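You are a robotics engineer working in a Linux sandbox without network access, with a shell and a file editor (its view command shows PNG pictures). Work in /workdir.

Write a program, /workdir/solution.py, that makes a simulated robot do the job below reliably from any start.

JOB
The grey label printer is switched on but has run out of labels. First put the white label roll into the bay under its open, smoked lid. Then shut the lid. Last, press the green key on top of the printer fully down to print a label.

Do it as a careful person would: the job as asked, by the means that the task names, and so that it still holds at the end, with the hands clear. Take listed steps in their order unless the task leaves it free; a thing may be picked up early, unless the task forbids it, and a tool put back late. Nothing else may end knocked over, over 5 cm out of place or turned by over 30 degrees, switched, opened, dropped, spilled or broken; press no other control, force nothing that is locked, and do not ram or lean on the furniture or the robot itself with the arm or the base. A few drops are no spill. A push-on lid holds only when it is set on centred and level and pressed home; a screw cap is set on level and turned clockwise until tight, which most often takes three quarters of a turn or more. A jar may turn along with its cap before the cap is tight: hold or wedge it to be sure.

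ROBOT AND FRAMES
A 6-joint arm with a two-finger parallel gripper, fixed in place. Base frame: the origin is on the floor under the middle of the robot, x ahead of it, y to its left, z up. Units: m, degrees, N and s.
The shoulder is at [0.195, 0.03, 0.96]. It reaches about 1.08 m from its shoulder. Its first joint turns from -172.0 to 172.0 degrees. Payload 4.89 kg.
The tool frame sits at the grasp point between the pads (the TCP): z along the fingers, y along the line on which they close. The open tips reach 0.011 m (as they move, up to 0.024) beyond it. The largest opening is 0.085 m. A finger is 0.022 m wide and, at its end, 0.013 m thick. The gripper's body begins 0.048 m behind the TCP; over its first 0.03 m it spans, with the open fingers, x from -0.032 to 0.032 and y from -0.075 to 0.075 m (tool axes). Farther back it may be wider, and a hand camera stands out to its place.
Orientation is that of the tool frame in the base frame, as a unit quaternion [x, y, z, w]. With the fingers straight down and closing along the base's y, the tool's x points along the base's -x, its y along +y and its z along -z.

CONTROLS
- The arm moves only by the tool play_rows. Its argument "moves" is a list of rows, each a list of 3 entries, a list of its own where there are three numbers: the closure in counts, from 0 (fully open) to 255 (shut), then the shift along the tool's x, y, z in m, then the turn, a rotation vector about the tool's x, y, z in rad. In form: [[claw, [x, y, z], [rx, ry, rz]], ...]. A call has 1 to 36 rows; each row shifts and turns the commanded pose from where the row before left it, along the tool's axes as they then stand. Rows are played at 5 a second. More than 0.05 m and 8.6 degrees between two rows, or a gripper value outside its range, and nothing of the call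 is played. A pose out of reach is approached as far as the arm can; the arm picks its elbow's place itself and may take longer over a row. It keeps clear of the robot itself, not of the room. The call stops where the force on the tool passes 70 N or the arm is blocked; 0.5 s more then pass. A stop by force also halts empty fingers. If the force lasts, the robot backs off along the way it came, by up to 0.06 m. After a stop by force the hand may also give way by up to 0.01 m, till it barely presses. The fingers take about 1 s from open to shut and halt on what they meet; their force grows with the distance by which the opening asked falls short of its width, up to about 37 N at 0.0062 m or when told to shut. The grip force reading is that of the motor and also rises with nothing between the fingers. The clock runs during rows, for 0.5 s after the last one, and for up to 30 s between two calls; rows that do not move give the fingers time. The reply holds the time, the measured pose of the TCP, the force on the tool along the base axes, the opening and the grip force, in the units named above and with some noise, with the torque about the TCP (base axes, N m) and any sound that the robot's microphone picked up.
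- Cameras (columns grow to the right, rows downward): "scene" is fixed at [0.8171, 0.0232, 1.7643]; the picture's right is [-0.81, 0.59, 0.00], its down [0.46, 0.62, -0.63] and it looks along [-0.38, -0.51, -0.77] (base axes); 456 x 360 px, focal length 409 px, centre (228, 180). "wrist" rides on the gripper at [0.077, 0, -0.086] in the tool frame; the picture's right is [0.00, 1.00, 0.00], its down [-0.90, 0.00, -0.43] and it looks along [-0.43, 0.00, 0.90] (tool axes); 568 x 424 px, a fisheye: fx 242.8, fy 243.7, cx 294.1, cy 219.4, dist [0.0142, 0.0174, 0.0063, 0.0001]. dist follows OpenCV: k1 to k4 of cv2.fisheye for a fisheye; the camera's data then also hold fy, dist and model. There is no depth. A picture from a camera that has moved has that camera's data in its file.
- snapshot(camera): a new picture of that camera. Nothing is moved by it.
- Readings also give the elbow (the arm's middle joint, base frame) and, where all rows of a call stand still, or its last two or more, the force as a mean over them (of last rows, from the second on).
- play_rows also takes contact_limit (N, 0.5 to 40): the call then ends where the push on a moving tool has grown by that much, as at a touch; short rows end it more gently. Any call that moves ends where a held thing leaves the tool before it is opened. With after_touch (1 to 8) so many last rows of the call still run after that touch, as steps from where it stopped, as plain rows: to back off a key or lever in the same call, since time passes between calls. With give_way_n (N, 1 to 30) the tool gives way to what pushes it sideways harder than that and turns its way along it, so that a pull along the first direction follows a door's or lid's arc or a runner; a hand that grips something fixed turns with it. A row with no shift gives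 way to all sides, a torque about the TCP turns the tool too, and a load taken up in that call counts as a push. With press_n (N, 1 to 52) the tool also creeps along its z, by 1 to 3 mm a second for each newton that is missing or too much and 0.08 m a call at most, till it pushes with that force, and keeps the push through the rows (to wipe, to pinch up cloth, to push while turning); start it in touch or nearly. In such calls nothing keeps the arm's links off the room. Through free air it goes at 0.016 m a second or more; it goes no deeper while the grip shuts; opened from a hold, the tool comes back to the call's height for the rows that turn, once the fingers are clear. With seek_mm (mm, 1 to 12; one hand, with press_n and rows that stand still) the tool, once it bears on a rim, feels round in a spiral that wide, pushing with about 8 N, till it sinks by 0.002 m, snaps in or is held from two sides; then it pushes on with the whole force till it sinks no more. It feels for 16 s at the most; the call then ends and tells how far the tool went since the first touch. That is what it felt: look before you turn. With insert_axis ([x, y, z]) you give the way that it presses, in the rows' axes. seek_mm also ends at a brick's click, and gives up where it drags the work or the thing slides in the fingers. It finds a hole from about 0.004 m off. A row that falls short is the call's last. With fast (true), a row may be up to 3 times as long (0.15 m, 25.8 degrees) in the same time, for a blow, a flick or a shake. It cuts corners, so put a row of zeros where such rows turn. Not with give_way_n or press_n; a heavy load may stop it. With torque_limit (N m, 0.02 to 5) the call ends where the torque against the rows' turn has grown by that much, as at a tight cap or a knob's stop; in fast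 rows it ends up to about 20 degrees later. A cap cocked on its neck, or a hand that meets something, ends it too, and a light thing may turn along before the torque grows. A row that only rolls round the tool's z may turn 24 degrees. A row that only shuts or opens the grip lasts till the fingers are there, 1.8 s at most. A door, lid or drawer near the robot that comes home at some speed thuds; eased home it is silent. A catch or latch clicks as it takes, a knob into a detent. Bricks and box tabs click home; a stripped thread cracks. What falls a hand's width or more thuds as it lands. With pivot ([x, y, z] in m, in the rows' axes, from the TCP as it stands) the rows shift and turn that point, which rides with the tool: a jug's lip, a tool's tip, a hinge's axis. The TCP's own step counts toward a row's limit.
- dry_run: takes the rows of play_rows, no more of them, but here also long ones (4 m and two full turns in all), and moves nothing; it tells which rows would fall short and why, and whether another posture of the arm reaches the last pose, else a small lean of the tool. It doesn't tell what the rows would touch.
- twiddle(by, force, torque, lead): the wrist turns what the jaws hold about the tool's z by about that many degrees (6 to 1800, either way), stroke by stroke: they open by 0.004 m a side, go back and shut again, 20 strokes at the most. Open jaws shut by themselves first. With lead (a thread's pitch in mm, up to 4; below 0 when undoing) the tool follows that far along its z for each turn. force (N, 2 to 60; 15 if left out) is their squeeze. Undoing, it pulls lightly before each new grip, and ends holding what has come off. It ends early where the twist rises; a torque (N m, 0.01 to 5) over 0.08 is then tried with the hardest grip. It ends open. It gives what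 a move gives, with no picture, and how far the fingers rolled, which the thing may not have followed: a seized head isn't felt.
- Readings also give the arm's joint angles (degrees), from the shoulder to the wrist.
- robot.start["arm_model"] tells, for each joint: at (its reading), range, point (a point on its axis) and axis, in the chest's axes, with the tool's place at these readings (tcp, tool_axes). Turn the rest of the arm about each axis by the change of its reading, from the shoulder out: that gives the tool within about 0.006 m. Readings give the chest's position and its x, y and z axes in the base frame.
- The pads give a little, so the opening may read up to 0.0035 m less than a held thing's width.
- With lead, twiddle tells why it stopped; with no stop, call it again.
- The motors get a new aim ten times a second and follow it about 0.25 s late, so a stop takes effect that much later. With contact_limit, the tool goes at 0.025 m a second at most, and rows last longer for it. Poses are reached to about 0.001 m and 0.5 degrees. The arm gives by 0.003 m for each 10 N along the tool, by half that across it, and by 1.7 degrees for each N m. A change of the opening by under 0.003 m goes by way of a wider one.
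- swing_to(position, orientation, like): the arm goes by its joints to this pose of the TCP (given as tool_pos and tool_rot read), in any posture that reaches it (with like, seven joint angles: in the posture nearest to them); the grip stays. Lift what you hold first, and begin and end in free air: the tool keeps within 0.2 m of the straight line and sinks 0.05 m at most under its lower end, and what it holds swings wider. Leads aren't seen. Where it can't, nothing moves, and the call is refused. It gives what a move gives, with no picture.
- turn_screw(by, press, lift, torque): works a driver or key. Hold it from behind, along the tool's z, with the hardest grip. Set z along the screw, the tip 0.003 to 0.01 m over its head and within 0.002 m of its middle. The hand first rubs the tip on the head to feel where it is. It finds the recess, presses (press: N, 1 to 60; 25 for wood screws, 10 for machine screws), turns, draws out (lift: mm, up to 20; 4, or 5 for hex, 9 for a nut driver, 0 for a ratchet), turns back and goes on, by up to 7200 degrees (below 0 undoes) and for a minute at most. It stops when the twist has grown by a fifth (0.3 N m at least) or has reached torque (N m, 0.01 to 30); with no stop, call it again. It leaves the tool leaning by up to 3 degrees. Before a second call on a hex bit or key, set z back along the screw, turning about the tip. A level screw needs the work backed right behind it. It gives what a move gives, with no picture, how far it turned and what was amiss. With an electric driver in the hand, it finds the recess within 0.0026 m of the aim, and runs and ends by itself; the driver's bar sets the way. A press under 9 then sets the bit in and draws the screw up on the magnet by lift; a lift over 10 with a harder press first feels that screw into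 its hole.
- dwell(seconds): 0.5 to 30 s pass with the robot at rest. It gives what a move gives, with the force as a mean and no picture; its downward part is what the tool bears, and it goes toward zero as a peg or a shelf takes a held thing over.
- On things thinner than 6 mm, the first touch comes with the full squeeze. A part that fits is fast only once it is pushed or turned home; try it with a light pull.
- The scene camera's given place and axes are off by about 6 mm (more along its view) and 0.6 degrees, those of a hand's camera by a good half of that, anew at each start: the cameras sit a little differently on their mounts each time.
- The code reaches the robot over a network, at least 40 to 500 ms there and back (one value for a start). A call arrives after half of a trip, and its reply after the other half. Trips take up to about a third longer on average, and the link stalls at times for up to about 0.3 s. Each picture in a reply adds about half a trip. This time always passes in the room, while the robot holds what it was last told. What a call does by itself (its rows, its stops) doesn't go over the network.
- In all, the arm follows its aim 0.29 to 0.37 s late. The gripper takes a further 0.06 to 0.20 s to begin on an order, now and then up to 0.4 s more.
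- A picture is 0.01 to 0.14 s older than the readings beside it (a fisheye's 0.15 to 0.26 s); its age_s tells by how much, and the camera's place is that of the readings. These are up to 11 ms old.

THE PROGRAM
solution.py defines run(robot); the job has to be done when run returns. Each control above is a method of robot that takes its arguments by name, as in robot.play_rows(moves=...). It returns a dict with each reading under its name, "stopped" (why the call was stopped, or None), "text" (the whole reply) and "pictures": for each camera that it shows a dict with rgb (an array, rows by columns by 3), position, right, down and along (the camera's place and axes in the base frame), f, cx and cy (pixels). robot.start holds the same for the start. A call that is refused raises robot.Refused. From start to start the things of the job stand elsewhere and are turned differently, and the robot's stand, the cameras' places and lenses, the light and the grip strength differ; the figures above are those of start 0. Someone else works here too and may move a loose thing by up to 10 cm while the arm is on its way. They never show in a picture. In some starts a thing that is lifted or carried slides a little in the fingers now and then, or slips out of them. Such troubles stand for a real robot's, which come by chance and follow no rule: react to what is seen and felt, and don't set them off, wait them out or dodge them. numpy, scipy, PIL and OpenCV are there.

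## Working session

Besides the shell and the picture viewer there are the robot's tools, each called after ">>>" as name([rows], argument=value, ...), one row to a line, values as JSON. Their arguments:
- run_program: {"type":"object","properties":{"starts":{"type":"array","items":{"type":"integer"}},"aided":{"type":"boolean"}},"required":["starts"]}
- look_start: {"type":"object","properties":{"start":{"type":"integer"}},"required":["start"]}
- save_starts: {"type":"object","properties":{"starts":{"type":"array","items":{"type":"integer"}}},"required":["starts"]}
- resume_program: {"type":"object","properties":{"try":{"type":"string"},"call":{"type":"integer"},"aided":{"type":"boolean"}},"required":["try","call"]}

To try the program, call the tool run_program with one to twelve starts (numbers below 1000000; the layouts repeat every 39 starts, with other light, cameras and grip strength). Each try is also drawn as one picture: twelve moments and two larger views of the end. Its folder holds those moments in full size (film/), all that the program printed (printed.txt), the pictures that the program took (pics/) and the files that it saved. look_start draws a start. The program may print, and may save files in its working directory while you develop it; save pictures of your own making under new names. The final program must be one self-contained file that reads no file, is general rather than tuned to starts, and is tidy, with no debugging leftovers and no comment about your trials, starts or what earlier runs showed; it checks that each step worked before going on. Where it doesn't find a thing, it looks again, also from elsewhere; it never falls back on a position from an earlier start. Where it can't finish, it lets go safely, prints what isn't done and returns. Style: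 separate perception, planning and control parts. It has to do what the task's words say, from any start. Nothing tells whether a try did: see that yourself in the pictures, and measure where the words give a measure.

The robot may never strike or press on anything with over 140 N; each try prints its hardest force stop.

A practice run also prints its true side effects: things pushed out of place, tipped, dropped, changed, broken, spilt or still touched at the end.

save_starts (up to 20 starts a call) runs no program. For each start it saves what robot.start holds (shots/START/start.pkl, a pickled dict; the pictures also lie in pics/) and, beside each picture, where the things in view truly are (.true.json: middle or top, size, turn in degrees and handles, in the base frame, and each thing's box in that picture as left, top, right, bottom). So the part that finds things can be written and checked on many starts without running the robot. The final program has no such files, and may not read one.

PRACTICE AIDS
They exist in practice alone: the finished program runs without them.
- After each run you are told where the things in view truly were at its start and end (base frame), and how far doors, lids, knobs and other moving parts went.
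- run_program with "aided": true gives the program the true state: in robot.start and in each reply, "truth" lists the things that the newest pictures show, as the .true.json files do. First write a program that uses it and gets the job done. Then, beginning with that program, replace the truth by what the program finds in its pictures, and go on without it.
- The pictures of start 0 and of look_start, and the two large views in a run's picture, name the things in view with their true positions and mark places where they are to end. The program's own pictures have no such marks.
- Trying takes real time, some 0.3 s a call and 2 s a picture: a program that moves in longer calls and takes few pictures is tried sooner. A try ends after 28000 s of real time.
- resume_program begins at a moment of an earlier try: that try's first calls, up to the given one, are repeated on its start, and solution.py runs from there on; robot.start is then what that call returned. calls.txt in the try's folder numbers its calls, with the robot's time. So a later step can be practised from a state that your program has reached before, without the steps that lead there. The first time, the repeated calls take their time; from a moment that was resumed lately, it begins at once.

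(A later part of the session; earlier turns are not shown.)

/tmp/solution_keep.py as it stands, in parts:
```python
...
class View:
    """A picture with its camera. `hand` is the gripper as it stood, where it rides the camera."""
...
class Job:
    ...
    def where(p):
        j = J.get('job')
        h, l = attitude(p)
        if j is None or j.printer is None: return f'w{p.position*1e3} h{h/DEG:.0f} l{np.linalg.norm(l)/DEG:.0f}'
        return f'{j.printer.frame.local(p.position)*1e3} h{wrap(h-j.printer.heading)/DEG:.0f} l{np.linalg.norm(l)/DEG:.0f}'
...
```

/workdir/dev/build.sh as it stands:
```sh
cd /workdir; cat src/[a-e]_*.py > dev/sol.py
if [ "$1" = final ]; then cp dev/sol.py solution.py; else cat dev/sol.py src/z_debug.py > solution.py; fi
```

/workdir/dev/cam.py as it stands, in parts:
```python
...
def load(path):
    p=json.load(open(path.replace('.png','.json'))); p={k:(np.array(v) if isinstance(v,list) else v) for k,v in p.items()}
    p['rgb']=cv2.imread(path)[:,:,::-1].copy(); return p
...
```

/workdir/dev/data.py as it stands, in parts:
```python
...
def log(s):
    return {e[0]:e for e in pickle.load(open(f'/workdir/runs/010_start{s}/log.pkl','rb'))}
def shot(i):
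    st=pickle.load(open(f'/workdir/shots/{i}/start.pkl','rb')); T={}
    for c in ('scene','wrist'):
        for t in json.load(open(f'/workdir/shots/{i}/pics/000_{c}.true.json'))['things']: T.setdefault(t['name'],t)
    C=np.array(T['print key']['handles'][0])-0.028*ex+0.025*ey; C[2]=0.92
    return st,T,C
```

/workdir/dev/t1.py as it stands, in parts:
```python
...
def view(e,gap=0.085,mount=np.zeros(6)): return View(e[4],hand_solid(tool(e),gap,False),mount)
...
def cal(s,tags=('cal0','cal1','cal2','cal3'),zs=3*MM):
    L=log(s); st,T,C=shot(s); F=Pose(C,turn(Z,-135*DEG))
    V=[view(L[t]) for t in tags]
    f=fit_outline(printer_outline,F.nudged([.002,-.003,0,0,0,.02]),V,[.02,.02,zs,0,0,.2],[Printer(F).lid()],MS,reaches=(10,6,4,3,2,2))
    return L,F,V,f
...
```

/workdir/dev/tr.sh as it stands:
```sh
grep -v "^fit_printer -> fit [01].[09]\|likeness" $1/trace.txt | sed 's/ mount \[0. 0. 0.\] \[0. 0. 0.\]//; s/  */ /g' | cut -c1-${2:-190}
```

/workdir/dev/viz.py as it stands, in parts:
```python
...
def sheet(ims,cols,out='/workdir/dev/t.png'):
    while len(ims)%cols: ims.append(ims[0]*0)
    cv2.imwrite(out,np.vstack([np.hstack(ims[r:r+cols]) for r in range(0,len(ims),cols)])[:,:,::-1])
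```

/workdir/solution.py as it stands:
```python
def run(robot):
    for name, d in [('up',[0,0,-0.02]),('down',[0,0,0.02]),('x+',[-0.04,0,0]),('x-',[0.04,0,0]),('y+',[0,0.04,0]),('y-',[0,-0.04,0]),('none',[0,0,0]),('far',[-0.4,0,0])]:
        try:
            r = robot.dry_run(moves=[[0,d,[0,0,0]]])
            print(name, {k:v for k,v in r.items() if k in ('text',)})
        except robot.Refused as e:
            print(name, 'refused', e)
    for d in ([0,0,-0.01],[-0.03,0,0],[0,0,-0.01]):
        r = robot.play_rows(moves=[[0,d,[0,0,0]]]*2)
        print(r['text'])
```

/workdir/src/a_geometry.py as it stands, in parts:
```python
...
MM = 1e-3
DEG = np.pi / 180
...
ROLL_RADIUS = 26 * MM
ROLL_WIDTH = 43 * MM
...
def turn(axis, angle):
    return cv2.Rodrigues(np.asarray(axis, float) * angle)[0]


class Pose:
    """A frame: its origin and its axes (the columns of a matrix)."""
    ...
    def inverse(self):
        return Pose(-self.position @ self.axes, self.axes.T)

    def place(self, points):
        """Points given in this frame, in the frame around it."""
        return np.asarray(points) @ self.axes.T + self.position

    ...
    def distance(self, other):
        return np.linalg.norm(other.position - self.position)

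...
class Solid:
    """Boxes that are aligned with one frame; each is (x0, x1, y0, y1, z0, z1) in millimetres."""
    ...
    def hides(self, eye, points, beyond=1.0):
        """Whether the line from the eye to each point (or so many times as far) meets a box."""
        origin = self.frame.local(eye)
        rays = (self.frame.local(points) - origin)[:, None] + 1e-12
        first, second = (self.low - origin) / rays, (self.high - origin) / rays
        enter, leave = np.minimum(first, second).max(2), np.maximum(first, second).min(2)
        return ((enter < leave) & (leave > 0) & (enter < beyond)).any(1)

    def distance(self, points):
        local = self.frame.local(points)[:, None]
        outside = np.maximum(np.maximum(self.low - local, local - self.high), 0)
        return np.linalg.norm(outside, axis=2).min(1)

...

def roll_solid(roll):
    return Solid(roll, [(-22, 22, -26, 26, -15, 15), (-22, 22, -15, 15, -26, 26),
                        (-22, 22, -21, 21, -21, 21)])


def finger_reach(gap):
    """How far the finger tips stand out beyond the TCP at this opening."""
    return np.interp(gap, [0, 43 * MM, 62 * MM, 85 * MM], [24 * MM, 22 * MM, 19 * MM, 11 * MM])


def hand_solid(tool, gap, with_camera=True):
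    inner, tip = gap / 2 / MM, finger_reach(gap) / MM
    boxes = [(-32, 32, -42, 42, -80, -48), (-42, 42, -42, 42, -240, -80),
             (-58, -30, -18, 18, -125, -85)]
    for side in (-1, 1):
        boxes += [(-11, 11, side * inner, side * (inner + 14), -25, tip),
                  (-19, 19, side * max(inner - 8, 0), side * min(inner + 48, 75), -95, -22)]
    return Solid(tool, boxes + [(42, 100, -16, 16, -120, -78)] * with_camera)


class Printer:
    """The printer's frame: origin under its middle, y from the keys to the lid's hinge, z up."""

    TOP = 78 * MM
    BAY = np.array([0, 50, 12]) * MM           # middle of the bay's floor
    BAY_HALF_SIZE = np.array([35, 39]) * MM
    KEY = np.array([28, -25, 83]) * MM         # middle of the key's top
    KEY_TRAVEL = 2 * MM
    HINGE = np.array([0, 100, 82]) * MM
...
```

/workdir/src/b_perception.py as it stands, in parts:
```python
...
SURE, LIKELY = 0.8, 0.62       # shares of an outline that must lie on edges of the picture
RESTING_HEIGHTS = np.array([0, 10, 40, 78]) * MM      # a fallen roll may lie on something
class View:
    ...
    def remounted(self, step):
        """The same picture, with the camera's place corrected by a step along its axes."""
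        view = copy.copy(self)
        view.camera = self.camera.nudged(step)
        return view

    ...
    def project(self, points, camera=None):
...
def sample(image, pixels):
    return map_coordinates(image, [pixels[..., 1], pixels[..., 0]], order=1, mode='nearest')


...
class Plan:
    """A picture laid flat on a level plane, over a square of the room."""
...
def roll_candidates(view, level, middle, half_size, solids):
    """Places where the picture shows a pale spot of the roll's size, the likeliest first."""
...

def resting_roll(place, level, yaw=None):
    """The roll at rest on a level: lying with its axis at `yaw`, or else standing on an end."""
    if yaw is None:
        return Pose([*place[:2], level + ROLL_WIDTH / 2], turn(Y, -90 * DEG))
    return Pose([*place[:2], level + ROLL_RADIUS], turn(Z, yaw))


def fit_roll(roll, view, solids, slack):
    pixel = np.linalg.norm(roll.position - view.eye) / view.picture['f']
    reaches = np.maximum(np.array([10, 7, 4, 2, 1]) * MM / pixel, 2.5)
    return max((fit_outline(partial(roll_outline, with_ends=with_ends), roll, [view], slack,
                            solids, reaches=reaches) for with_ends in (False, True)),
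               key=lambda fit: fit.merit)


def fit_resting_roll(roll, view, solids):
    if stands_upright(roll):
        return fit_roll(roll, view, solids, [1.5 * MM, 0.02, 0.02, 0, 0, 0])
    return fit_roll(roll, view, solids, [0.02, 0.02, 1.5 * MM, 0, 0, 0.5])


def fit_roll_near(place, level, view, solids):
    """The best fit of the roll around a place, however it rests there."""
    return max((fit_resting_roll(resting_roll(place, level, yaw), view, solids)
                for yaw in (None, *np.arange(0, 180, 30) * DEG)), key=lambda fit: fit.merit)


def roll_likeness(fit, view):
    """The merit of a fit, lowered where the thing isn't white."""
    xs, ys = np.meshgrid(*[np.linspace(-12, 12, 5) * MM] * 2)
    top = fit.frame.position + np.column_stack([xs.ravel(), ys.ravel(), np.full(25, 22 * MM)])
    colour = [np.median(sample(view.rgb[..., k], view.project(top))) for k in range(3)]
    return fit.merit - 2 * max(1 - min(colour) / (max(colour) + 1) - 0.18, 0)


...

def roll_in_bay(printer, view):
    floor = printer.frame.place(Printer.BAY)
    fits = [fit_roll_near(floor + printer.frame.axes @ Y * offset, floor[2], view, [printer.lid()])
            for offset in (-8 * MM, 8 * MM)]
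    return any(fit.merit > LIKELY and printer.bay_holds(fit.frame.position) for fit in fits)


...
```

>>> run_program(starts=[38])

```text
start 38: the program ran to its end; ended at 7 s after 11 calls; force stops 0; side effects: none; picture: runs/013_start38/film.png
truly, at the start (base frame, m): label roll middle [0.685, -0.578, 0.945], turned 162.0 degrees; roll bay top [0.52, -0.59, 0.932], turned -135.0 degrees; label printer lid middle [0.559, -0.629, 1.048], turned to 95.0 degrees (shut 0.0, open 105.0); print key middle [0.447, -0.557, 1.0], slid to -0.0 (shut 0.0, open 0.002)
truly, at the end (base frame, m): label roll middle [0.685, -0.578, 0.945], turned 162.0 degrees; roll bay top [0.52, -0.59, 0.932], turned -135.0 degrees; label printer lid middle [0.559, -0.629, 1.048], turned to 95.0 degrees (shut 0.0, open 105.0); print key middle [0.447, -0.557, 1.0], slid to -0.0 (shut 0.0, open 0.002)
truly, parts that move: label printer lid turns from 0 (shut) to 105 (open) degrees: 95 at the start, 95 to 95 on the way, 95 at the end; print key slides from 0 (shut) to 2 (open) mm: -0 at the start, -0 to -0 on the way, -0 at the end
up {'text': "would fall short: row 1 (row 1: the arm would meet the robot's body; short by 0.02 m and 0.0 degrees; another posture of the arm reaches the last pose)"}
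down {'text': 'every row is in reach'}
x+ {'text': 'every row is in reach'}
x- {'text': "would fall short: row 1 (row 1: the arm would meet the robot's body; short by 0.039 m and 0.0 degrees; another posture of the arm reaches the last pose)"}
y+ {'text': "would fall short: row 1 (row 1: the arm would meet the robot's body; short by 0.039 m and 0.0 degrees; another posture of the arm reaches the last pose)"}
y- {'text': 'every row is in reach'}
none {'text': 'every row is in reach'}
far {'text': 'every row is in reach'}
t: 3.8
tool_pos: [0.0101, -0.4742, 1.2098]
tool_rot: [0.0, 1.0, 0.0, 0.0]
contact_force: [-0.3, 0.2, -0.2]
moment: [0.0, 0.04, -0.03]
finger_gap: 0.0854
grip_force: 0.1
joint angles: [-112.3, -3.9, 0.0, 83.9, 80.1, 90.0, -112.4]
elbow: [0.078, 0.0238, 1.3826]
out of reach, approached as far as the arm can: row 1 (row 1: the arm would meet the robot's body; short by 0.01 m and 0.0 degrees)
joints allow a turn about the tool's z of: [280.0, -60.0]
chest position: [0.0002, -0.0001, 0.9599]
chest axes: [[1.0, 0.0, 0.0], [0.0, 1.0, 0.0], [0.0, 0.0, 1.0]]
t: 5.2
tool_pos: [0.0697, -0.474, 1.21]
tool_rot: [0.0, 1.0, 0.0, -0.002]
contact_force: [-0.4, 0.0, -0.6]
moment: [0.02, 0.03, 0.0]
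finger_gap: 0.0854
grip_force: 0.2
joint angles: [-105.1, -4.2, 0.0, 84.2, 80.1, 90.2, -105.2]
elbow: [0.0783, 0.0269, 1.384]
joints allow a turn about the tool's z of: [280.0, -70.0]
chest position: [0.0003, -0.0001, 0.9599]
chest axes: [[1.0, 0.0, -0.0001], [0.0, 1.0, 0.0], [0.0001, 0.0, 1.0]]
t: 6.5
tool_pos: [0.0695, -0.4742, 1.2294]
tool_rot: [0.0, 1.0, 0.0, 0.0]
contact_force: [-0.6, -0.2, -0.3]
moment: [0.0, 0.01, 0.0]
finger_gap: 0.0854
grip_force: 0.0
joint angles: [-105.2, -3.7, 0.0, 80.8, 77.1, 90.0, -105.3]
elbow: [0.0747, 0.0243, 1.3822]
joints allow a turn about the tool's z of: [280.0, -70.0]
chest position: [0.0002, -0.0001, 0.9599]
chest axes: [[1.0, 0.0, 0.0], [0.0, 1.0, 0.0], [0.0, 0.0, 1.0]]
```

```bash
cd /workdir; cp /tmp/solution_keep.py solution.py; sh dev/tr.sh runs/012_start19 170 | sed -n 1,200p | grep -v "^ play\|^fit_printer" | head -70; ls runs/012_start19/pics | grep png | tr '\n' ' '
```

```text
== measure_printer
search_printer -> printer [ 418. -555.1 920. ] -45.6 (4.1s)
route to [ 0.8 33.8 306.7] h0 l0: [ 0.8 33.8 398.1] h0 l10 (0.2s)
route to [-89.8 0.7 230. ] h90 l15: [-89.8 0.7 309.2] h90 l15 (0.1s)
route to [ 0.7 -17.6 232.1] h0 l20: [-87.4 -2.5 231.4] h90 l15 (0.1s)
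route to [ 89.8 -0.7 230. ] h-90 l15: [ 89.8 -0.7 231.4] h-90 l15 (0.2s)
route to [ 0.7 46. 212.5] h0 l0: [ 0.7 46. 227.5] h0 l0 (0.1s)
calibrate -> fit 1.00 n1064 [ 412.5 -554.2 919.9] mount [ 2.6 -1. -5.5] [-0.6 -0.1 0.2] (0.6s)
== load_roll
route to [ 0.7 46. 212.5] h0 l0: (0.1s)
roll_in_bay -> False (1.1s)
== find_roll
search_roll -> [[0.99, pose [ 610.7 -605.2 945.8] yaw 166.8], [0.45, pose [ 362. -893.9 941.3] yaw 0.0 UP], [0.39, pose [ 262.8 -856.8 945.5] yaw 110.0], [0.32, pose [ 41
search_roll -> [[1.00, pose [ 602.7 -601.9 945.8] yaw -13.7], [0.69, pose [ 379.7 -484.6 946. ] yaw 134.6], [0.65, pose [ 240.8 -861.1 946.1] yaw 135.6], [0.62, pose [ 30
search_roll -> [[1.00, pose [ 602.9 -601.9 945.8] yaw -13.5], [0.55, pose [ 620.7 -880.9 945.9] yaw 46.3], [0.49, pose [ 395.1 -816.2 947. ] yaw 24.5], [0.46, pose [ 462.
route to [-102.6 157.9 253.6] h0 l12: [ 0.8 46.1 251. ] h-0 l0 (0.2s)
track_roll -> pose [ 602.5 -601.5 945.7] yaw -13.8 (0.1s)
== reach_for
route to [-144.8 141.2 114.2] h-59 l30: [-144.8 141.2 254.3] h-59 l30 (0.2s)
track_roll -> pose [ 602.9 -601.2 945.7] yaw -13.5 (0.1s)
search_roll -> [[0.45, pose [ 610. -789.3 948.2] yaw 40.3], [0.38, pose [ 497.7 -754.5 947. ] yaw 3.6]] (1.2s)
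search_roll -> [[0.42, pose [ 614. -758.5 957.5] yaw 41.8], [-0.13, pose [ 511.2 -722.2 957.2] yaw 3.4]] (1.1s)
search_roll -> [[0.58, pose [ 547.2 -532.2 983.5] yaw 133.3], [0.35, pose [ 665. -579. 985.7] yaw 121.5]] (1.3s)
search_roll -> [[-0.94, pose [ 799.5 -679.6 1024.8] yaw 33.1]] (0.6s)
track_roll -> None (4.3s)
!! reach_for the roll was not where it was expected
!! load_roll the roll was not where it was expected
== get_clear
== load_roll
route to [ 0.7 46. 212.5] h0 l0: [-145.8 140.1 216.8] h-59 l30 (0.2s)
roll_in_bay -> False (1.5s)
== find_roll
search_roll -> [[0.88, pose [ 513.6 -647.3 945.8] yaw 106.5], [0.74, pose [ 392.9 -474.7 946.1] yaw -41.2], [0.34, pose [ 337.2 -896. 941.1] yaw 0.0 UP], [0.33, pose [ 46
route to [-13.2 127.1 255. ] h0 l12: [ 0.8 45.8 251. ] h-0 l0 (0.1s)
search_roll -> [[0.57, pose [ 675.9 -762.1 945.6] yaw 49.0], [0.39, pose [ 395.8 -817.9 947.3] yaw 25.1]] (1.4s)
search_roll -> [[0.57, pose [ 687.4 -775.1 956.1] yaw 43.8], [0.40, pose [ 397.5 -809.7 957. ] yaw 24.7]] (1.4s)
search_roll -> [[0.59, pose [ 662.3 -753.3 985.2] yaw 43.7], [0.30, pose [ 401.9 -785.5 985.5] yaw 23.9]] (1.4s)
search_roll -> [[0.57, pose [ 360.4 -805.2 1020. ] yaw 0.0 UP], [0.51, pose [ 625.8 -702.4 1024.2] yaw 146.5]] (1.3s)
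track_roll -> None (5.6s)
route to [-41.3 -32.9 251. ] h0 l0: (0.1s)
search_roll -> [[0.64, pose [ 382.2 -479.1 946.1] yaw 45.3], [0.64, pose [ 344.2 -516.3 946. ] yaw 45.0]] (1.3s)
search_roll -> [[0.61, pose [ 381.6 -478.9 956.1] yaw 45.4], [0.60, pose [ 346. -513.8 956. ] yaw 45.0]] (1.4s)
search_roll -> [[0.61, pose [ 380.1 -478.5 986.2] yaw 45.8], [0.25, pose [ 200.8 -474.9 986. ] yaw 140.5]] (1.4s)
search_roll -> [[0.51, pose [ 372.7 -478.3 1024.2] yaw 134.6], [0.39, pose [ 404.3 -565. 1024.5] yaw 47.2]] (1.3s)
track_roll -> pose [ 382.2 -479.1 946.1] yaw 45.3 (5.6s)
== reach_for
route to [-31.3 -92.4 126.7] h0 l10: [-31.3 -92.4 252.6] h0 l10 (0.1s)
search_roll -> [[0.46, pose [ 214.9 -445.9 946.1] yaw -44.6], [0.44, pose [ 376.2 -476.4 945.5] yaw 43.9]] (1.4s)
search_roll -> [[0.50, pose [ 201.4 -459.8 956.2] yaw 135.3], [0.38, pose [ 371.7 -473.6 956.4] yaw 45.8]] (1.4s)
search_roll -> [[0.53, pose [ 219.7 -442.8 986.2] yaw -44.3], [0.46, pose [ 360.2 -466.4 986.6] yaw 44.9]] (1.3s)
search_roll -> [[0.47, pose [ 342.7 -455.2 1032.5] yaw 45.0], [-0.10, pose [ 270.7 -652.2 1018.6] yaw 0.0 UP]] (1.4s)
track_roll -> None (5.5s)
!! reach_for the roll was not where it was expected
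!! load_roll the roll was not where it was expected
== get_clear
== load_roll
route to [ 0.7 46. 212.5] h0 l0: [ -30.2 -104.1 214.4] h1 l10 (0.1s)
roll_in_bay -> False (1.3s)
== find_roll
search_roll -> [[0.88, pose [ 513.6 -647.3 945.8] yaw 106.3], [0.76, pose [ 392.9 -474.8 946.1] yaw -41.2], [0.37, pose [ 337.5 -895.7 941.1] yaw 0.0 UP], [0.32, pose [ 4
route to [-13. 126.9 255. ] h0 l12: [ 0.9 45.9 251. ] h0 l0 (0.1s)
search_roll -> [[0.56, pose [ 696.1 -783.1 946.3] yaw 42.8], [0.39, pose [ 395.6 -818.1 947.3] yaw 26.9]] (1.4s)
search_roll -> [[0.59, pose [ 687.6 -775.7 956.1] yaw 42.9], [0.38, pose [ 397.4 -809.8 957. ] yaw 25.1]] (1.4s)
search_roll -> [[0.48, pose [ 664.5 -751.8 985.4] yaw 48.6], [0.34, pose [ 402.1 -785.6 985.4] yaw 24.2]] (1.4s)
search_roll -> [[0.54, pose [ 360.4 -805.4 1020. ] yaw 0.0 UP], [0.52, pose [ 630.7 -706. 1024.4] yaw 145.8]] (1.3s)
track_roll -> None (5.5s)
route to [-41. -33. 251.] h0 l0: (0.1s)
search_roll -> [[0.63, pose [ 382.1 -479.6 946.1] yaw 45.1], [0.62, pose [ 344.3 -516.4 946. ] yaw 44.3]] (1.3s)
search_roll -> [[0.66, pose [ 381.7 -479.2 955.9] yaw 45.2], [0.57, pose [ 346. -514.1 955.9] yaw 44.6]] (1.4s)
search_roll -> [[0.59, pose [ 379.9 -479.1 986.2] yaw 45.4], [0.25, pose [ 211.1 -464.2 986. ] yaw -37.7]] (1.4s)
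000_scene.png 000_wrist.png 003_wrist.png 007_wrist.png 010_wrist.png 014_wrist.png 017_wrist.png 019_wrist.png 022_wrist.png 026_wrist.png 030_wrist.png 037_wrist.png 038_scene.png 042_wrist.png 045_wrist.png 049_wrist.png 056_wrist.png 057_scene.png 061_wrist.png 064_wrist.png 069_wrist.png 075_wrist.png 076_scene.png 078_wrist.png 081_wrist.png 084_wrist.png 091_wrist.png 092_scene.png 094_wrist.png 097_wrist.png 100_wrist.png 107_wrist.png 108_scene.png 111_wrist.png 114_wrist.png 117_wrist.png 124_wrist.png 125_scene.png 127_wrist.png 129_wrist.png 133_wrist.png 139_wrist.png 140_scene.png 143_wrist.png 
```

View /workdir/runs/012_start19/film.png

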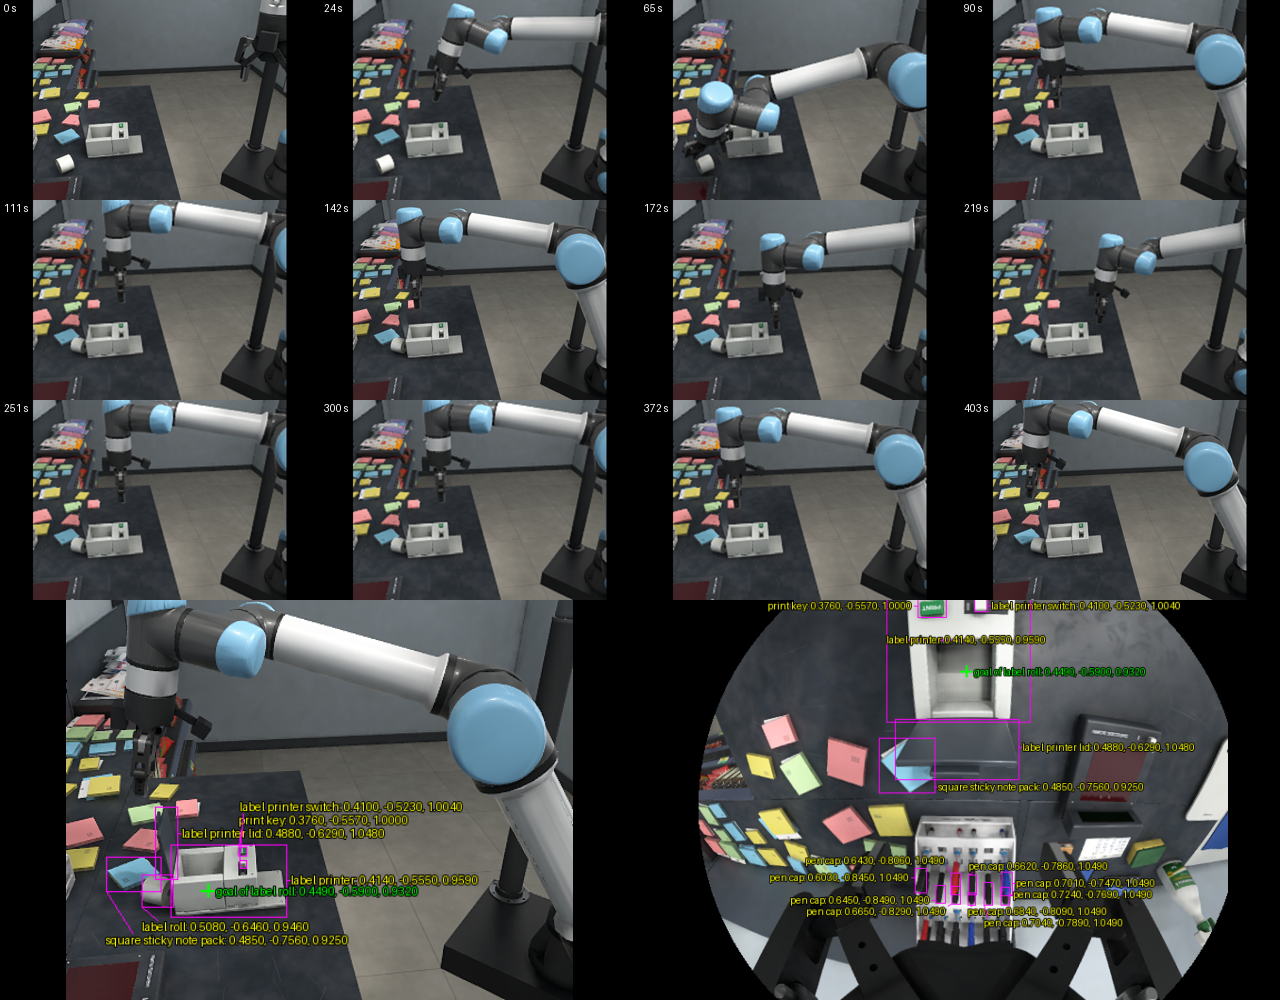

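```bash
cd /workdir; sh dev/tr.sh runs/012_start34 150 | grep -v "^fit_printer\|^search_roll" | sed -n 18,60p; ls runs/012_start34/pics | grep png | tr '\n' ' '; cat dev/t9.py; cat dev/data.py | head -40; cat dev/t1.py | head -30
```

```text
 play n4 t37 at [ 0.7 45.4 211.7] h0 l0 err [-0.3 0. -0.7] F[-0.8 -0.1 -0.7] gap85.3 
roll_in_bay -> False (1.3s)
== find_roll
route to [-110.8 -38.2 251. ] h0 l0: [ 0.5 45.5 251. ] h-0 l0 (0.1s)
 play n14 t52 at [-110.3 -37.6 251.1] h0 l0 err [ 0.1 -0.8 0.1] F[-0.5 -0.2 0. ] gap85.3 
track_roll -> pose [ 402.7 -387.9 946.1] yaw 95.6 (0.1s)
== reach_for
 play n1 t54 at [-110.3 -37.6 251.1] h0 l0 err [ 0.1 -0.8 0.1] F[0. 0.4 0.2] gap64.3 
route to [-150.3 -42.6 114.2] h-129 l30: [-150.3 -42.6 254.1] h-129 l30 (0.3s)
 play n29 t61 at [-149.4 -43.4 114.5] h-129 l30 err [-1.2 -0. 0.2] F[ 1.3 1. -0.1] gap64.3 
track_roll -> pose [ 403.6 -387.5 946.4] yaw 95.4 (0.1s)
 play n20 {'contact_limit': 3} t66 at [-120.9 -66.1 49.4] h-129 l30 err [-1. -0.9 -0.2] F[-0.3 -0.9 -0.6] gap64.3 
 play n2 t68 at [-121. -66. 49.4] h-129 l30 err [-0.9 -0.9 -0.2] F[ 0.7 -0.4 1.2] gap64.3 
track_roll -> None (4.2s)
!! reach_for the roll was not where it was expected
!! load_roll the roll was not where it was expected
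== get_clear
 play n10 t75 at [-152.4 -41. 118.7] h-129 l30 err [-0.8 -0.2 -0.1] F[-0.2 -0.7 0.5] gap64.3 
== load_roll
 play n1 t80 at [-152.4 -41. 118.7] h-129 l30 err [0. 0. 0.] F[0.7 0.7 0.4] gap85.0 
route to [ 0.5 45.6 212.3] h0 l0: [-152.4 -41. 216.4] h-129 l30 (0.2s)
 play n28 t86 at [ -0.1 45.7 212.8] h-0 l0 err [0.5 0.3 0.4] F[-0.5 0.5 -0.1] gap85.0 
roll_in_bay -> False (1.5s)
== find_roll
route to [-102.6 -37.6 251. ] h0 l0: [ 0.8 46. 251. ] h0 l0 (0.1s)
 play n14 t95 at [-102.2 -37.4 251.8] h0 l0 err [-0.1 -0.4 0.8] F[-0.6 -0.3 0.5] gap85.0 
track_roll -> pose [ 403. -387.7 946.2] yaw 95.8 (0.1s)
== reach_for
 play n1 t97 at [-102.2 -37.4 251.8] h0 l0 err [-0.1 -0.4 0.8] F[-0.6 0.3 0.8] gap64.6 
route to [-150.4 -42.4 114.3] h-129 l30: [-150.4 -42.4 254.1] h-129 l30 (0.3s)
 play n29 t104 at [-149.9 -41.5 114.1] h-129 l30 err [ 0.3 -0.9 -0.3] F[-0.4 0. 0.3] gap64.6 
track_roll -> pose [ 404.1 -387.7 946.5] yaw 95.5 (0.1s)
 play n20 {'contact_limit': 3} t110 at [-122.1 -65.7 49.1] h-129 l30 err [-0.3 0.3 -0.6] F[ 1.3 -0.9 -0.6] gap64.6 
 play n2 t111 at [-122.2 -65.7 49.1] h-129 l30 err [-0.2 0.4 -0.6] F[ 0.1 -1. -0.2] gap64.6 
track_roll -> pose [ 395.4 -390.1 944.6] yaw 94.3 (4.0s)
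 play n9 t118 at [-150.3 -42. 114.3] h-129 l30 err [ 0.2 -0.3 -0.1] F[-0.4 0.5 -0.4] gap64.6 
track_roll -> pose [ 403.1 -387.7 945.7] yaw 95.7 (0.1s)
route to [-150.4 -42.2 113.8] h-129 l30: [-150.4 -42.4 126.2] h-129 l30 (0.1s)
 play n8 t121 at [-150.2 -42.2 114. ] h-129 l30 err [-0.2 -0.1 0.2] F[ 0.4 0.1 -0.6] gap64.6 
track_roll -> pose [ 403.7 -387.5 946.1] yaw 95.4 (0.1s)
 play n20 {'contact_limit': 3} t127 at [-121.6 -66.2 49.1] h-129 l30 err [-0.6 0.1 -0.2] F[ 0.1 -0.3 0. ] gap64.6 
 play n2 t128 at [-121.7 -66.1 49.2] h-129 l30 err [-0.5 0.1 -0.1] F[ 0.3 -0.4 -0.3] gap64.6 
track_roll -> pose [ 404.4 -387. 946.6] yaw 95.3 (3.8s)
000_scene.png 000_wrist.png 003_wrist.png 006_wrist.png 010_wrist.png 013_wrist.png 017_wrist.png 019_wrist.png 022_wrist.png 026_wrist.png 030_wrist.png 037_wrist.png 038_scene.png 041_wrist.png 045_wrist.png 049_wrist.png 052_wrist.png 054_wrist.png 058_wrist.png 069_wrist.png 070_scene.png 072_wrist.png 075_wrist.png 078_wrist.png 083_wrist.png 089_wrist.png 097_wrist.png 099_wrist.png 110_wrist.png 114_wrist.png from t1 import *
def where(P,p):
    h,l=attitude(p); return '%s h%.0f l%.0f'%(np.round(P.frame.local(p.position)*1e3).astype(int),wrap(h-P.heading)/DEG,np.linalg.norm(l)/DEG)
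for i in [int(a) for a in sys.argv[1:]] or range(39):
    t=time.time()
    st,T,C=shot(i); P=Printer(Pose(C,turn(Z,-135*DEG))); K=Kinematics(st); cur=Pose(st['tool_pos'],Rotation.from_quat(st['tool_rot']).as_matrix())
    cam=cur.inverse()@View(st['pictures']['wrist']).camera; out=[]
    def travel(tag,pl,opts,show=False):
        global cur
        for k,o in enumerate(itertools.islice(opts,8)):
            legs=pl.route(cur,o[0])
            if legs is not None:
                cur=o[0]
                if k or show or np.linalg.norm(attitude(cur)[1])>0.01 and tag not in('c1','c2','c3'): out.append('%s#%d %s'%(tag,k,' > '.join(where(P,l[-1]) for l in legs)))
                return o
        out.append(tag+' FAILED')
    pl=Planner(K,.92,P.solids(),.085)
    for n,(d,s,p) in enumerate([(0.34, 0, 0), (0.28, 90, -15), (0.26, 0, 20), (0.28, -90, -15), (0.245, 0, 0)]):
        travel('c%d'%n,pl,zip(pl.viewpoints(cam,P.frame.place([0,0,.055]),d,P.heading+s*DEG,pitch=p*DEG)),len(sys.argv)>1)
    r=T['label roll']; roll=resting_roll(r['centre'],.92,r['yaw']*DEG)
    travel('look',pl,zip(pl.viewpoints(cam,roll.position,.28,P.heading,height=.24)),len(sys.argv)>1)
    pl=Planner(K,.92,P.solids(),.064)
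    o=travel('grasp',pl,pl.grasps(roll,P.heading),len(sys.argv)>1)
    if o:
        load=o[1].inverse()@roll; pl=Planner(K,.92,P.solids(),.043,load)
        if abs(wrap(attitude(o[1])[0]-P.heading))>1.6: out.append('grasp '+where(P,o[1]))
        travel('bay',pl,[bay_poses(P,load)],len(sys.argv)>1)
    pl=Planner(K,.92,P.solids(),.085); travel('c4',pl,zip(pl.viewpoints(cam,P.frame.place([0,0,.055]),.245,P.heading)))
    pl=Planner(K,.92,P.solids(),0); sw=(lid_sweep(P,p*DEG) for p in (0,8,16,24,32)); travel('lid',pl,((s[0],s) for s in sw if pl.reaches(s)),len(sys.argv)>1)
    print(i,'%.0fs'%(time.time()-t),' ;; '.join(out))
import pickle, json, numpy as np, glob
ex=np.array([-1,-1,0])/2**.5; ey=np.array([1,-1,0])/2**.5
def log(s):
    return {e[0]:e for e in pickle.load(open(f'/workdir/runs/010_start{s}/log.pkl','rb'))}
def shot(i):
    st=pickle.load(open(f'/workdir/shots/{i}/start.pkl','rb')); T={}
    for c in ('scene','wrist'):
        for t in json.load(open(f'/workdir/shots/{i}/pics/000_{c}.true.json'))['things']: T.setdefault(t['name'],t)
    C=np.array(T['print key']['handles'][0])-0.028*ex+0.025*ey; C[2]=0.92
    return st,T,C
import sys,time; sys.path.insert(0,'/workdir/dev')
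from data import *; from sol import *; import sol
np.set_printoptions(precision=2,suppress=True,linewidth=200)
def tool(e): return Pose(e[2],Rotation.from_quat(e[3]).as_matrix())
def view(e,gap=0.085,mount=np.zeros(6)): return View(e[4],hand_solid(tool(e),gap,False),mount)
MS=np.array([4*MM,4*MM,6*MM,.5*DEG,.5*DEG,.5*DEG])
def cal(s,tags=('cal0','cal1','cal2','cal3'),zs=3*MM):
    L=log(s); st,T,C=shot(s); F=Pose(C,turn(Z,-135*DEG))
    V=[view(L[t]) for t in tags]
    f=fit_outline(printer_outline,F.nudged([.002,-.003,0,0,0,.02]),V,[.02,.02,zs,0,0,.2],[Printer(F).lid()],MS,reaches=(10,6,4,3,2,2))
    return L,F,V,f
if __name__=='__main__':
  R={}
  for s in (0,3,7,19,20,29,34,35):
    t=time.time(); L,F,V,f=cal(s); d=F.step_to(f.frame)
    print(s,'err',d[:3]*1000,'yaw %.2f'%np.degrees(d[5]),'mount',f.mount[:3]*1000,np.degrees(f.mount[3:]),'sup %.2f'%f.support,f.count,'%.1fs'%(time.time()-t))
    for k,e in enumerate(PRINTER_EDGES):
        for vi,v in enumerate(V):
            v=v.remounted(f.mount); E=sol.PRINTER_EDGES; sol.PRINTER_EDGES=[e]; o=printer_outline(f.frame,v,[Printer(F).lid()]); sol.PRINTER_EDGES=E
            if len(o.points)<2: continue
            found,ac,c=find_steps(v,f.frame,o,3); px=v.project(f.frame.place(o.points)); sc=((v.project(f.frame.place(o.points+MM*o.darker))-px)*ac).sum(1)
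            R.setdefault((k,vi),[]).append((np.median(((found-px)*ac).sum(1)/sc),np.median(c)))
  for k,e in enumerate(PRINTER_EDGES):
    print(e[0],e[1],e[2],' | '.join('%5.2f±%.2f c%.2f'%(np.mean(R[k,v],0)[0],np.std(R[k,v],0)[0],np.mean(R[k,v],0)[1]) if (k,v) in R else ' '*16 for v in range(4)))
```

```bash
cd /workdir; python3 dev/tile.py /tmp/a.png 2 runs/012_start34/pics/026_wrist.png runs/012_start34/pics/030_wrist.png runs/012_start19/pics/030_wrist.png runs/011_start3/pics/030_wrist.png 2>&1 | tail -1; ls runs/011_start3/pics | grep png | tr '\n' ' '; cat dev/tile.py; cat runs/012_start34/pics/030_wrist.json; cat dev/viz.py
```

```text
AttributeError: 'NoneType' object has no attribute 'shape'
000_scene.png 000_wrist.png 005_wrist.png 016_wrist.png 020_wrist.png 026_wrist.png 033_wrist.png 037_wrist.png 045_wrist.png 051_wrist.png 061_wrist.png 074_wrist.png 097_wrist.png 100_wrist.png 108_wrist.png 125_wrist.png 135_wrist.png import sys,cv2,numpy as np
out=sys.argv[1]; cols=int(sys.argv[2]); ims=[cv2.imread(f) for f in sys.argv[3:]]
h=max(i.shape[0] for i in ims); w=max(i.shape[1] for i in ims)
T=[]
for f,i in zip(sys.argv[3:],ims):
    t=np.zeros((h,w,3),np.uint8); t[:i.shape[0],:i.shape[1]]=i; cv2.putText(t,'/'.join(f.split('/')[-3:]).replace('pics/',''),(3,14),0,0.45,(0,255,255),1); T.append(t)
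while len(T)%cols: T.append(T[0]*0)
cv2.imwrite(out,np.vstack([np.hstack(T[r:r+cols]) for r in range(0,len(T),cols)]))
{"position": [0.5244, -0.3756, 1.0052], "right": [0.0999, -0.995, -0.0], "down": [-0.5618, -0.0563, 0.8254], "along": [-0.8213, -0.0824, -0.5646], "f": 242.8, "cx": 294.1, "cy": 219.4, "fy": 243.7, "dist": [0.0142, 0.0174, 0.0063, 0.0001], "model": "fisheye", "age_s": 0.221}import cv2, numpy as np
from sol import *
def crop(v,frame,outline_of,so,half=None,size=320,label=''):
    o=outline_of(frame,v,so); px=v.project(frame.place(o.points)); c=v.project(frame.position)
    if half is None: half=max(15,np.abs(px-c).max()*1.4) if len(px) else 40
    k=size/2/half; M=np.array([[k,0,size/2-k*c[0]],[0,k,size/2-k*c[1]]])
    im=cv2.warpAffine(v.rgb.astype(np.uint8),M,(size,size),flags=cv2.INTER_CUBIC)
    if len(px):
        fo,ac,ct=find_steps(v,frame,o,2)
        for p,q,cc in zip(px,fo,ct):
            cv2.circle(im,tuple(int(x) for x in M@np.r_[p,1]),1,(255,0,0),-1); cv2.circle(im,tuple(int(x) for x in M@np.r_[q,1]),1,(0,255,0) if cc>.12 else (0,0,255),-1)
    cv2.putText(im,label,(2,12),0,.45,(255,255,0),1)
    return im
def sheet(ims,cols,out='/workdir/dev/t.png'):
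    while len(ims)%cols: ims.append(ims[0]*0)
    cv2.imwrite(out,np.vstack([np.hstack(ims[r:r+cols]) for r in range(0,len(ims),cols)])[:,:,::-1])
```

View /tmp/a.png

```text
The path /tmp/a.png does not exist. Please provide a valid path.
```

```bash
cd /workdir; python3 dev/tile.py /tmp/a.png 2 runs/012_start34/pics/026_wrist.png runs/012_start34/pics/030_wrist.png runs/012_start19/pics/030_wrist.png runs/011_start3/pics/033_wrist.png 2>&1 | tail -1
```

```text
(no output)
```

View /tmp/a.png

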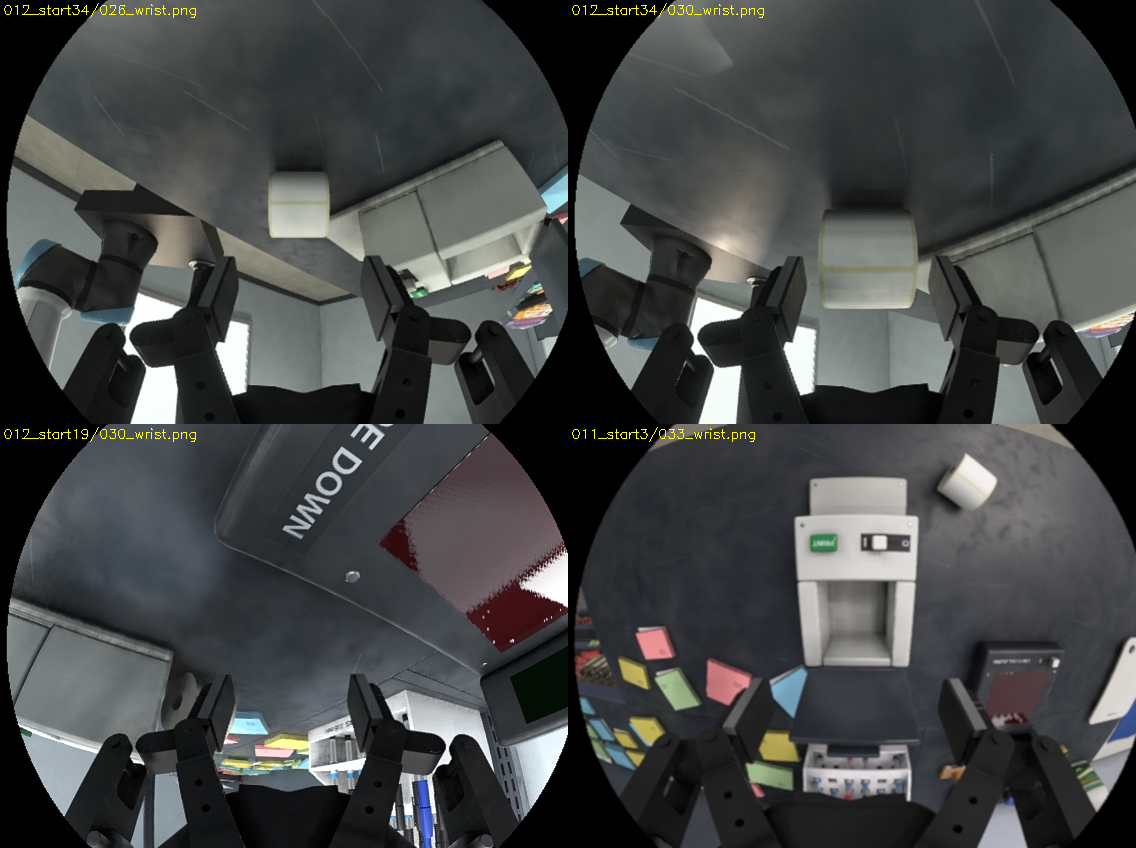

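```bash
cd /workdir; python3 - <<'E'
import re
p='src/a_geometry.py'; s=open(p).read()
old=s[s.index("def hand_solid"):s.index("class Printer")]
new='''def hand_solid(tool, gap, with_camera=True):
    pad, tip = gap / 2 / MM, finger_reach(gap) / MM
    boxes = [(-32, 32, -42, 42, -80, -48), (-42, 42, -42, 42, -240, -80),
             (-58, -30, -18, 18, -125, -85)]
    for side in (-1, 1):
        boxes += [(-11, 11, side * pad, side * (pad + 14), tip - 38, tip),
                  (-20, 20, side * max(pad - 12, 0), side * (pad + 16), -60, tip - 38),
                  (-14, 14, side * pad, side * (pad + 34), -60, tip - 40),
                  (-20, 20, side * 10, side * min(pad + 44, 72), -95, -52)]
    return Solid(tool, boxes + [(42, 100, -16, 16, -120, -78)] * with_camera)


'''
open(p,'w').write(s.replace(old,new))
E
sh dev/build.sh; cat dev/cam.py | head -20; cat > dev/t10.py <<'E'
from t1 import *
from cam import load
import viz
ims=[]
for f,gap in [('012_start34/pics/030',.0643),('011_start3/pics/033',.0853),('012_start7/pics/'+sys.argv[1],.043)]:
    pic=load(f'/workdir/runs/{f}_wrist.png'); v=View(pic)
    st=shot(0)[0]; cur=Pose(st['tool_pos'],Rotation.from_quat(st['tool_rot']).as_matrix()); cam=cur.inverse()@View(st['pictures']['wrist']).camera
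    tool=v.camera@cam.inverse(); H=hand_solid(tool,gap,False)
    u,w=np.meshgrid(np.arange(568),np.arange(424)); pts=np.dstack([(u-pic['cx'])/pic['f'],(w-pic['cy'])/pic['fy']]).reshape(-1,1,2)
    r=np.linalg.norm(pts,axis=2); th=r.copy()
    for _ in range(8): th=r/np.polyval([*pic['dist'][::-1],1],th**2)
    rays=np.column_stack([pts[:,0]/r*np.sin(th),np.cos(th)])
    m=H.hides(v.eye,v.camera.place(rays)).reshape(424,568).astype(np.uint8)
    im=np.clip(v.rgb*1.6+15,0,255).astype(np.uint8); im[cv2.morphologyEx(m,cv2.MORPH_GRADIENT,np.ones((2,2)))>0]=(255,0,0); ims.append(im[170:])
viz.sheet(ims,2)
E
ls runs/012_start7/pics | grep png | tr '\n' ' '
```

```text
import numpy as np, cv2, json, pickle
def load(path):
    p=json.load(open(path.replace('.png','.json'))); p={k:(np.array(v) if isinstance(v,list) else v) for k,v in p.items()}
    p['rgb']=cv2.imread(path)[:,:,::-1].copy(); return p
def project(p,X):
    d=np.asarray(X,float)-p['position']; x=d@p['right']; y=d@p['down']; z=d@p['along']
    if 'dist' in p:
        r=np.hypot(x,y); th=np.arctan2(r,z); k=p['dist']; t2=th*th
        s=th*(1+t2*(k[0]+t2*(k[1]+t2*(k[2]+t2*k[3]))))/np.maximum(r,1e-9)
        return np.stack([p['cx']+p['f']*x*s,p['cy']+p['fy']*y*s],-1)
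    return np.stack([p['cx']+p['f']*x/z,p['cy']+p['f']*y/z],-1)
def rect(p,O,a,b,ra,rb,res):
    A=np.arange(ra[0],ra[1],res);B=np.arange(rb[0],rb[1],res)
    X=O+A[None,:,None]*a+B[:,None,None]*b
    uv=project(p,X).astype(np.float32)
    return cv2.remap(p['rgb'],uv[...,0],uv[...,1],cv2.INTER_CUBIC)
def grid(im,ra,rb,res,step=0.01):
    im=im.copy()
    for v in np.arange(np.ceil(ra[0]/step)*step,ra[1],step):
        u=min(im.shape[1]-1,int(round((v-ra[0])/res))); im[:,u]=im[:,u]*0.7+np.array([255,0,0])*0.3
000_scene.png 000_wrist.png 003_wrist.png 006_wrist.png 008_wrist.png 011_wrist.png 014_wrist.png 016_wrist.png 021_wrist.png 025_wrist.png 029_wrist.png 037_wrist.png 048_wrist.png 051_wrist.png 063_wrist.png 068_wrist.png 
```

```bash
cd /workdir/dev; python3 t10.py 037
```

```text
(no output)
```

View /workdir/dev/t.png

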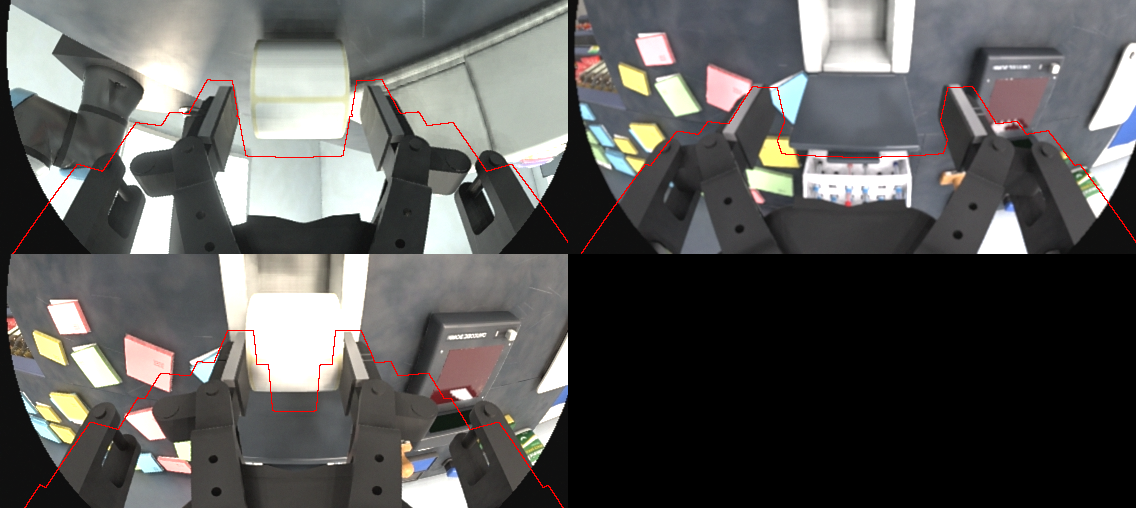

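```bash
cd /workdir; python3 - <<'E'
p='src/a_geometry.py'; s=open(p).read()
old=s[s.index("    for side in (-1, 1):\n        boxes +="):s.index("    return Solid(tool, boxes")]
new='''    for side in (-1, 1):
        boxes += [(-11, 11, side * pad, side * (pad + 14), tip - 38, tip),
                  (-20, 20, side * pad, side * (pad + 16), -95, tip - 38),
                  (-14, 14, side * pad, side * (pad + 34), -60, tip - 40),
                  (-17, 17, side * pad, side * 80, -95, -33)]
'''
s=s.replace(old,new)
s=s.replace('''def roll_solid(roll):''','''def resting_roll(place, level, yaw=None):
    """The roll at rest on a level: lying with its axis at `yaw`, or else standing on an end."""
    if yaw is None:
        return Pose([*place[:2], level + ROLL_WIDTH / 2], turn(Y, -90 * DEG))
    return Pose([*place[:2], level + ROLL_RADIUS], turn(Z, yaw))


def roll_shift(before, after):
    """How far the roll's rim has moved between two frames."""
    askew = np.arccos(min(abs(before.axes[:, 0] @ after.axes[:, 0]), 1))
    return before.distance(after) + ROLL_RADIUS * askew


def roll_solid(roll):''')
open(p,'w').write(s)

p='src/b_perception.py'; s=open(p).read()
old=s[s.index("def resting_roll"):s.index("def fit_roll(")]
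s=s.replace(old,'')
old=s[s.index("def roll_likeness"):s.index("def roll_in_bay")]
new='''def roll_likeness(fit, view, solids):
    """The merit of a fit, lowered where the thing isn't white or would be inside another."""
    if any(solid.distance([fit.frame.position])[0] < 18 * MM for solid in solids):
        return 0.0
    xs, ys = np.meshgrid(*[np.linspace(-12, 12, 5) * MM] * 2)
    top = fit.frame.position + np.column_stack([xs.ravel(), ys.ravel(), np.full(25, 22 * MM)])
    colour = [np.median(sample(view.rgb[..., k], view.project(top))) for k in range(3)]
    return fit.merit - 2 * max(1 - min(colour) / (max(colour) + 1) - 0.18, 0)


def search_roll(view, level, middle, half_size, solids, count):
    """Whatever may be the roll within this square of the room: (likeness, frame), best first."""
    fits = [fit_roll_near(place, level, view, solids)
            for place in roll_candidates(view, level, middle, half_size, solids)[:count]]
    return sorted(((roll_likeness(fit, view, solids), fit.frame) for fit in fits),
                  key=lambda found: -found[0])


def track_roll(roll, view, printer, trusted=True):
    """The roll in a close picture, where it was expected or nearby; None if it isn't seen.

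    Where a trusted earlier sighting had it, less evidence will do than anywhere else."""
    solids = printer.solids()
    fit = fit_resting_roll(roll, view, solids)
    likeness = roll_likeness(fit, view, solids)
    if likeness > SURE:
        return fit.frame
    for height in RESTING_HEIGHTS:
        found = search_roll(view, printer.level + height, roll.position, 0.2, solids, 2)
        if found and found[0][0] > SURE:
            return found[0][1]
    if trusted and likeness > LIKELY and roll_shift(roll, fit.frame) < 25 * MM:
        return fit.frame
    return None


def bare_places(printer, view):
    """Places beside the printer where the picture shows nothing but counter, the barest first."""
    plan = Plan(view, printer.level, printer.frame.position, 0.3, printer.solids())
    slopes = np.hypot(*np.gradient(cv2.GaussianBlur(np.log(plan.white + 20), (0, 0), 1)))
    clutter = np.where(plan.seen, slopes, 0.1)
    places = [printer.frame.place(np.array([x, y, 0]) * MM)
              for x in (-160, -130, 130, 160) for y in (-40, -10, 20, 50, 80)]
    return sorted(places, key=lambda place: np.mean(
        clutter[np.linalg.norm(plan.points - place, axis=2) < 60 * MM] ** 2))


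'''
s=s.replace(old,new)
open(p,'w').write(s)
E
cat > dev/t11.py <<'E'
from t1 import *
from cam import load
import viz,glob
ims=[]
for s in (0,3,7,19,20,29,34,35):
    L,F,V,f=cal(s); P=Printer(f.frame); v=V[0].remounted(f.mount)
    B=bare_places(P,v); im=v.rgb.astype(np.uint8).copy()
    for k,b in enumerate(B):
        cv2.putText(im,str(k),tuple(int(x) for x in v.project(b)),0,.35,(0,255,0) if k<6 else (255,0,0),1)
    ims.append(im[:320,84:484])
viz.sheet(ims,4)
E
sh dev/build.sh; cd dev; python3 t11.py
```

```text
(no output)
```

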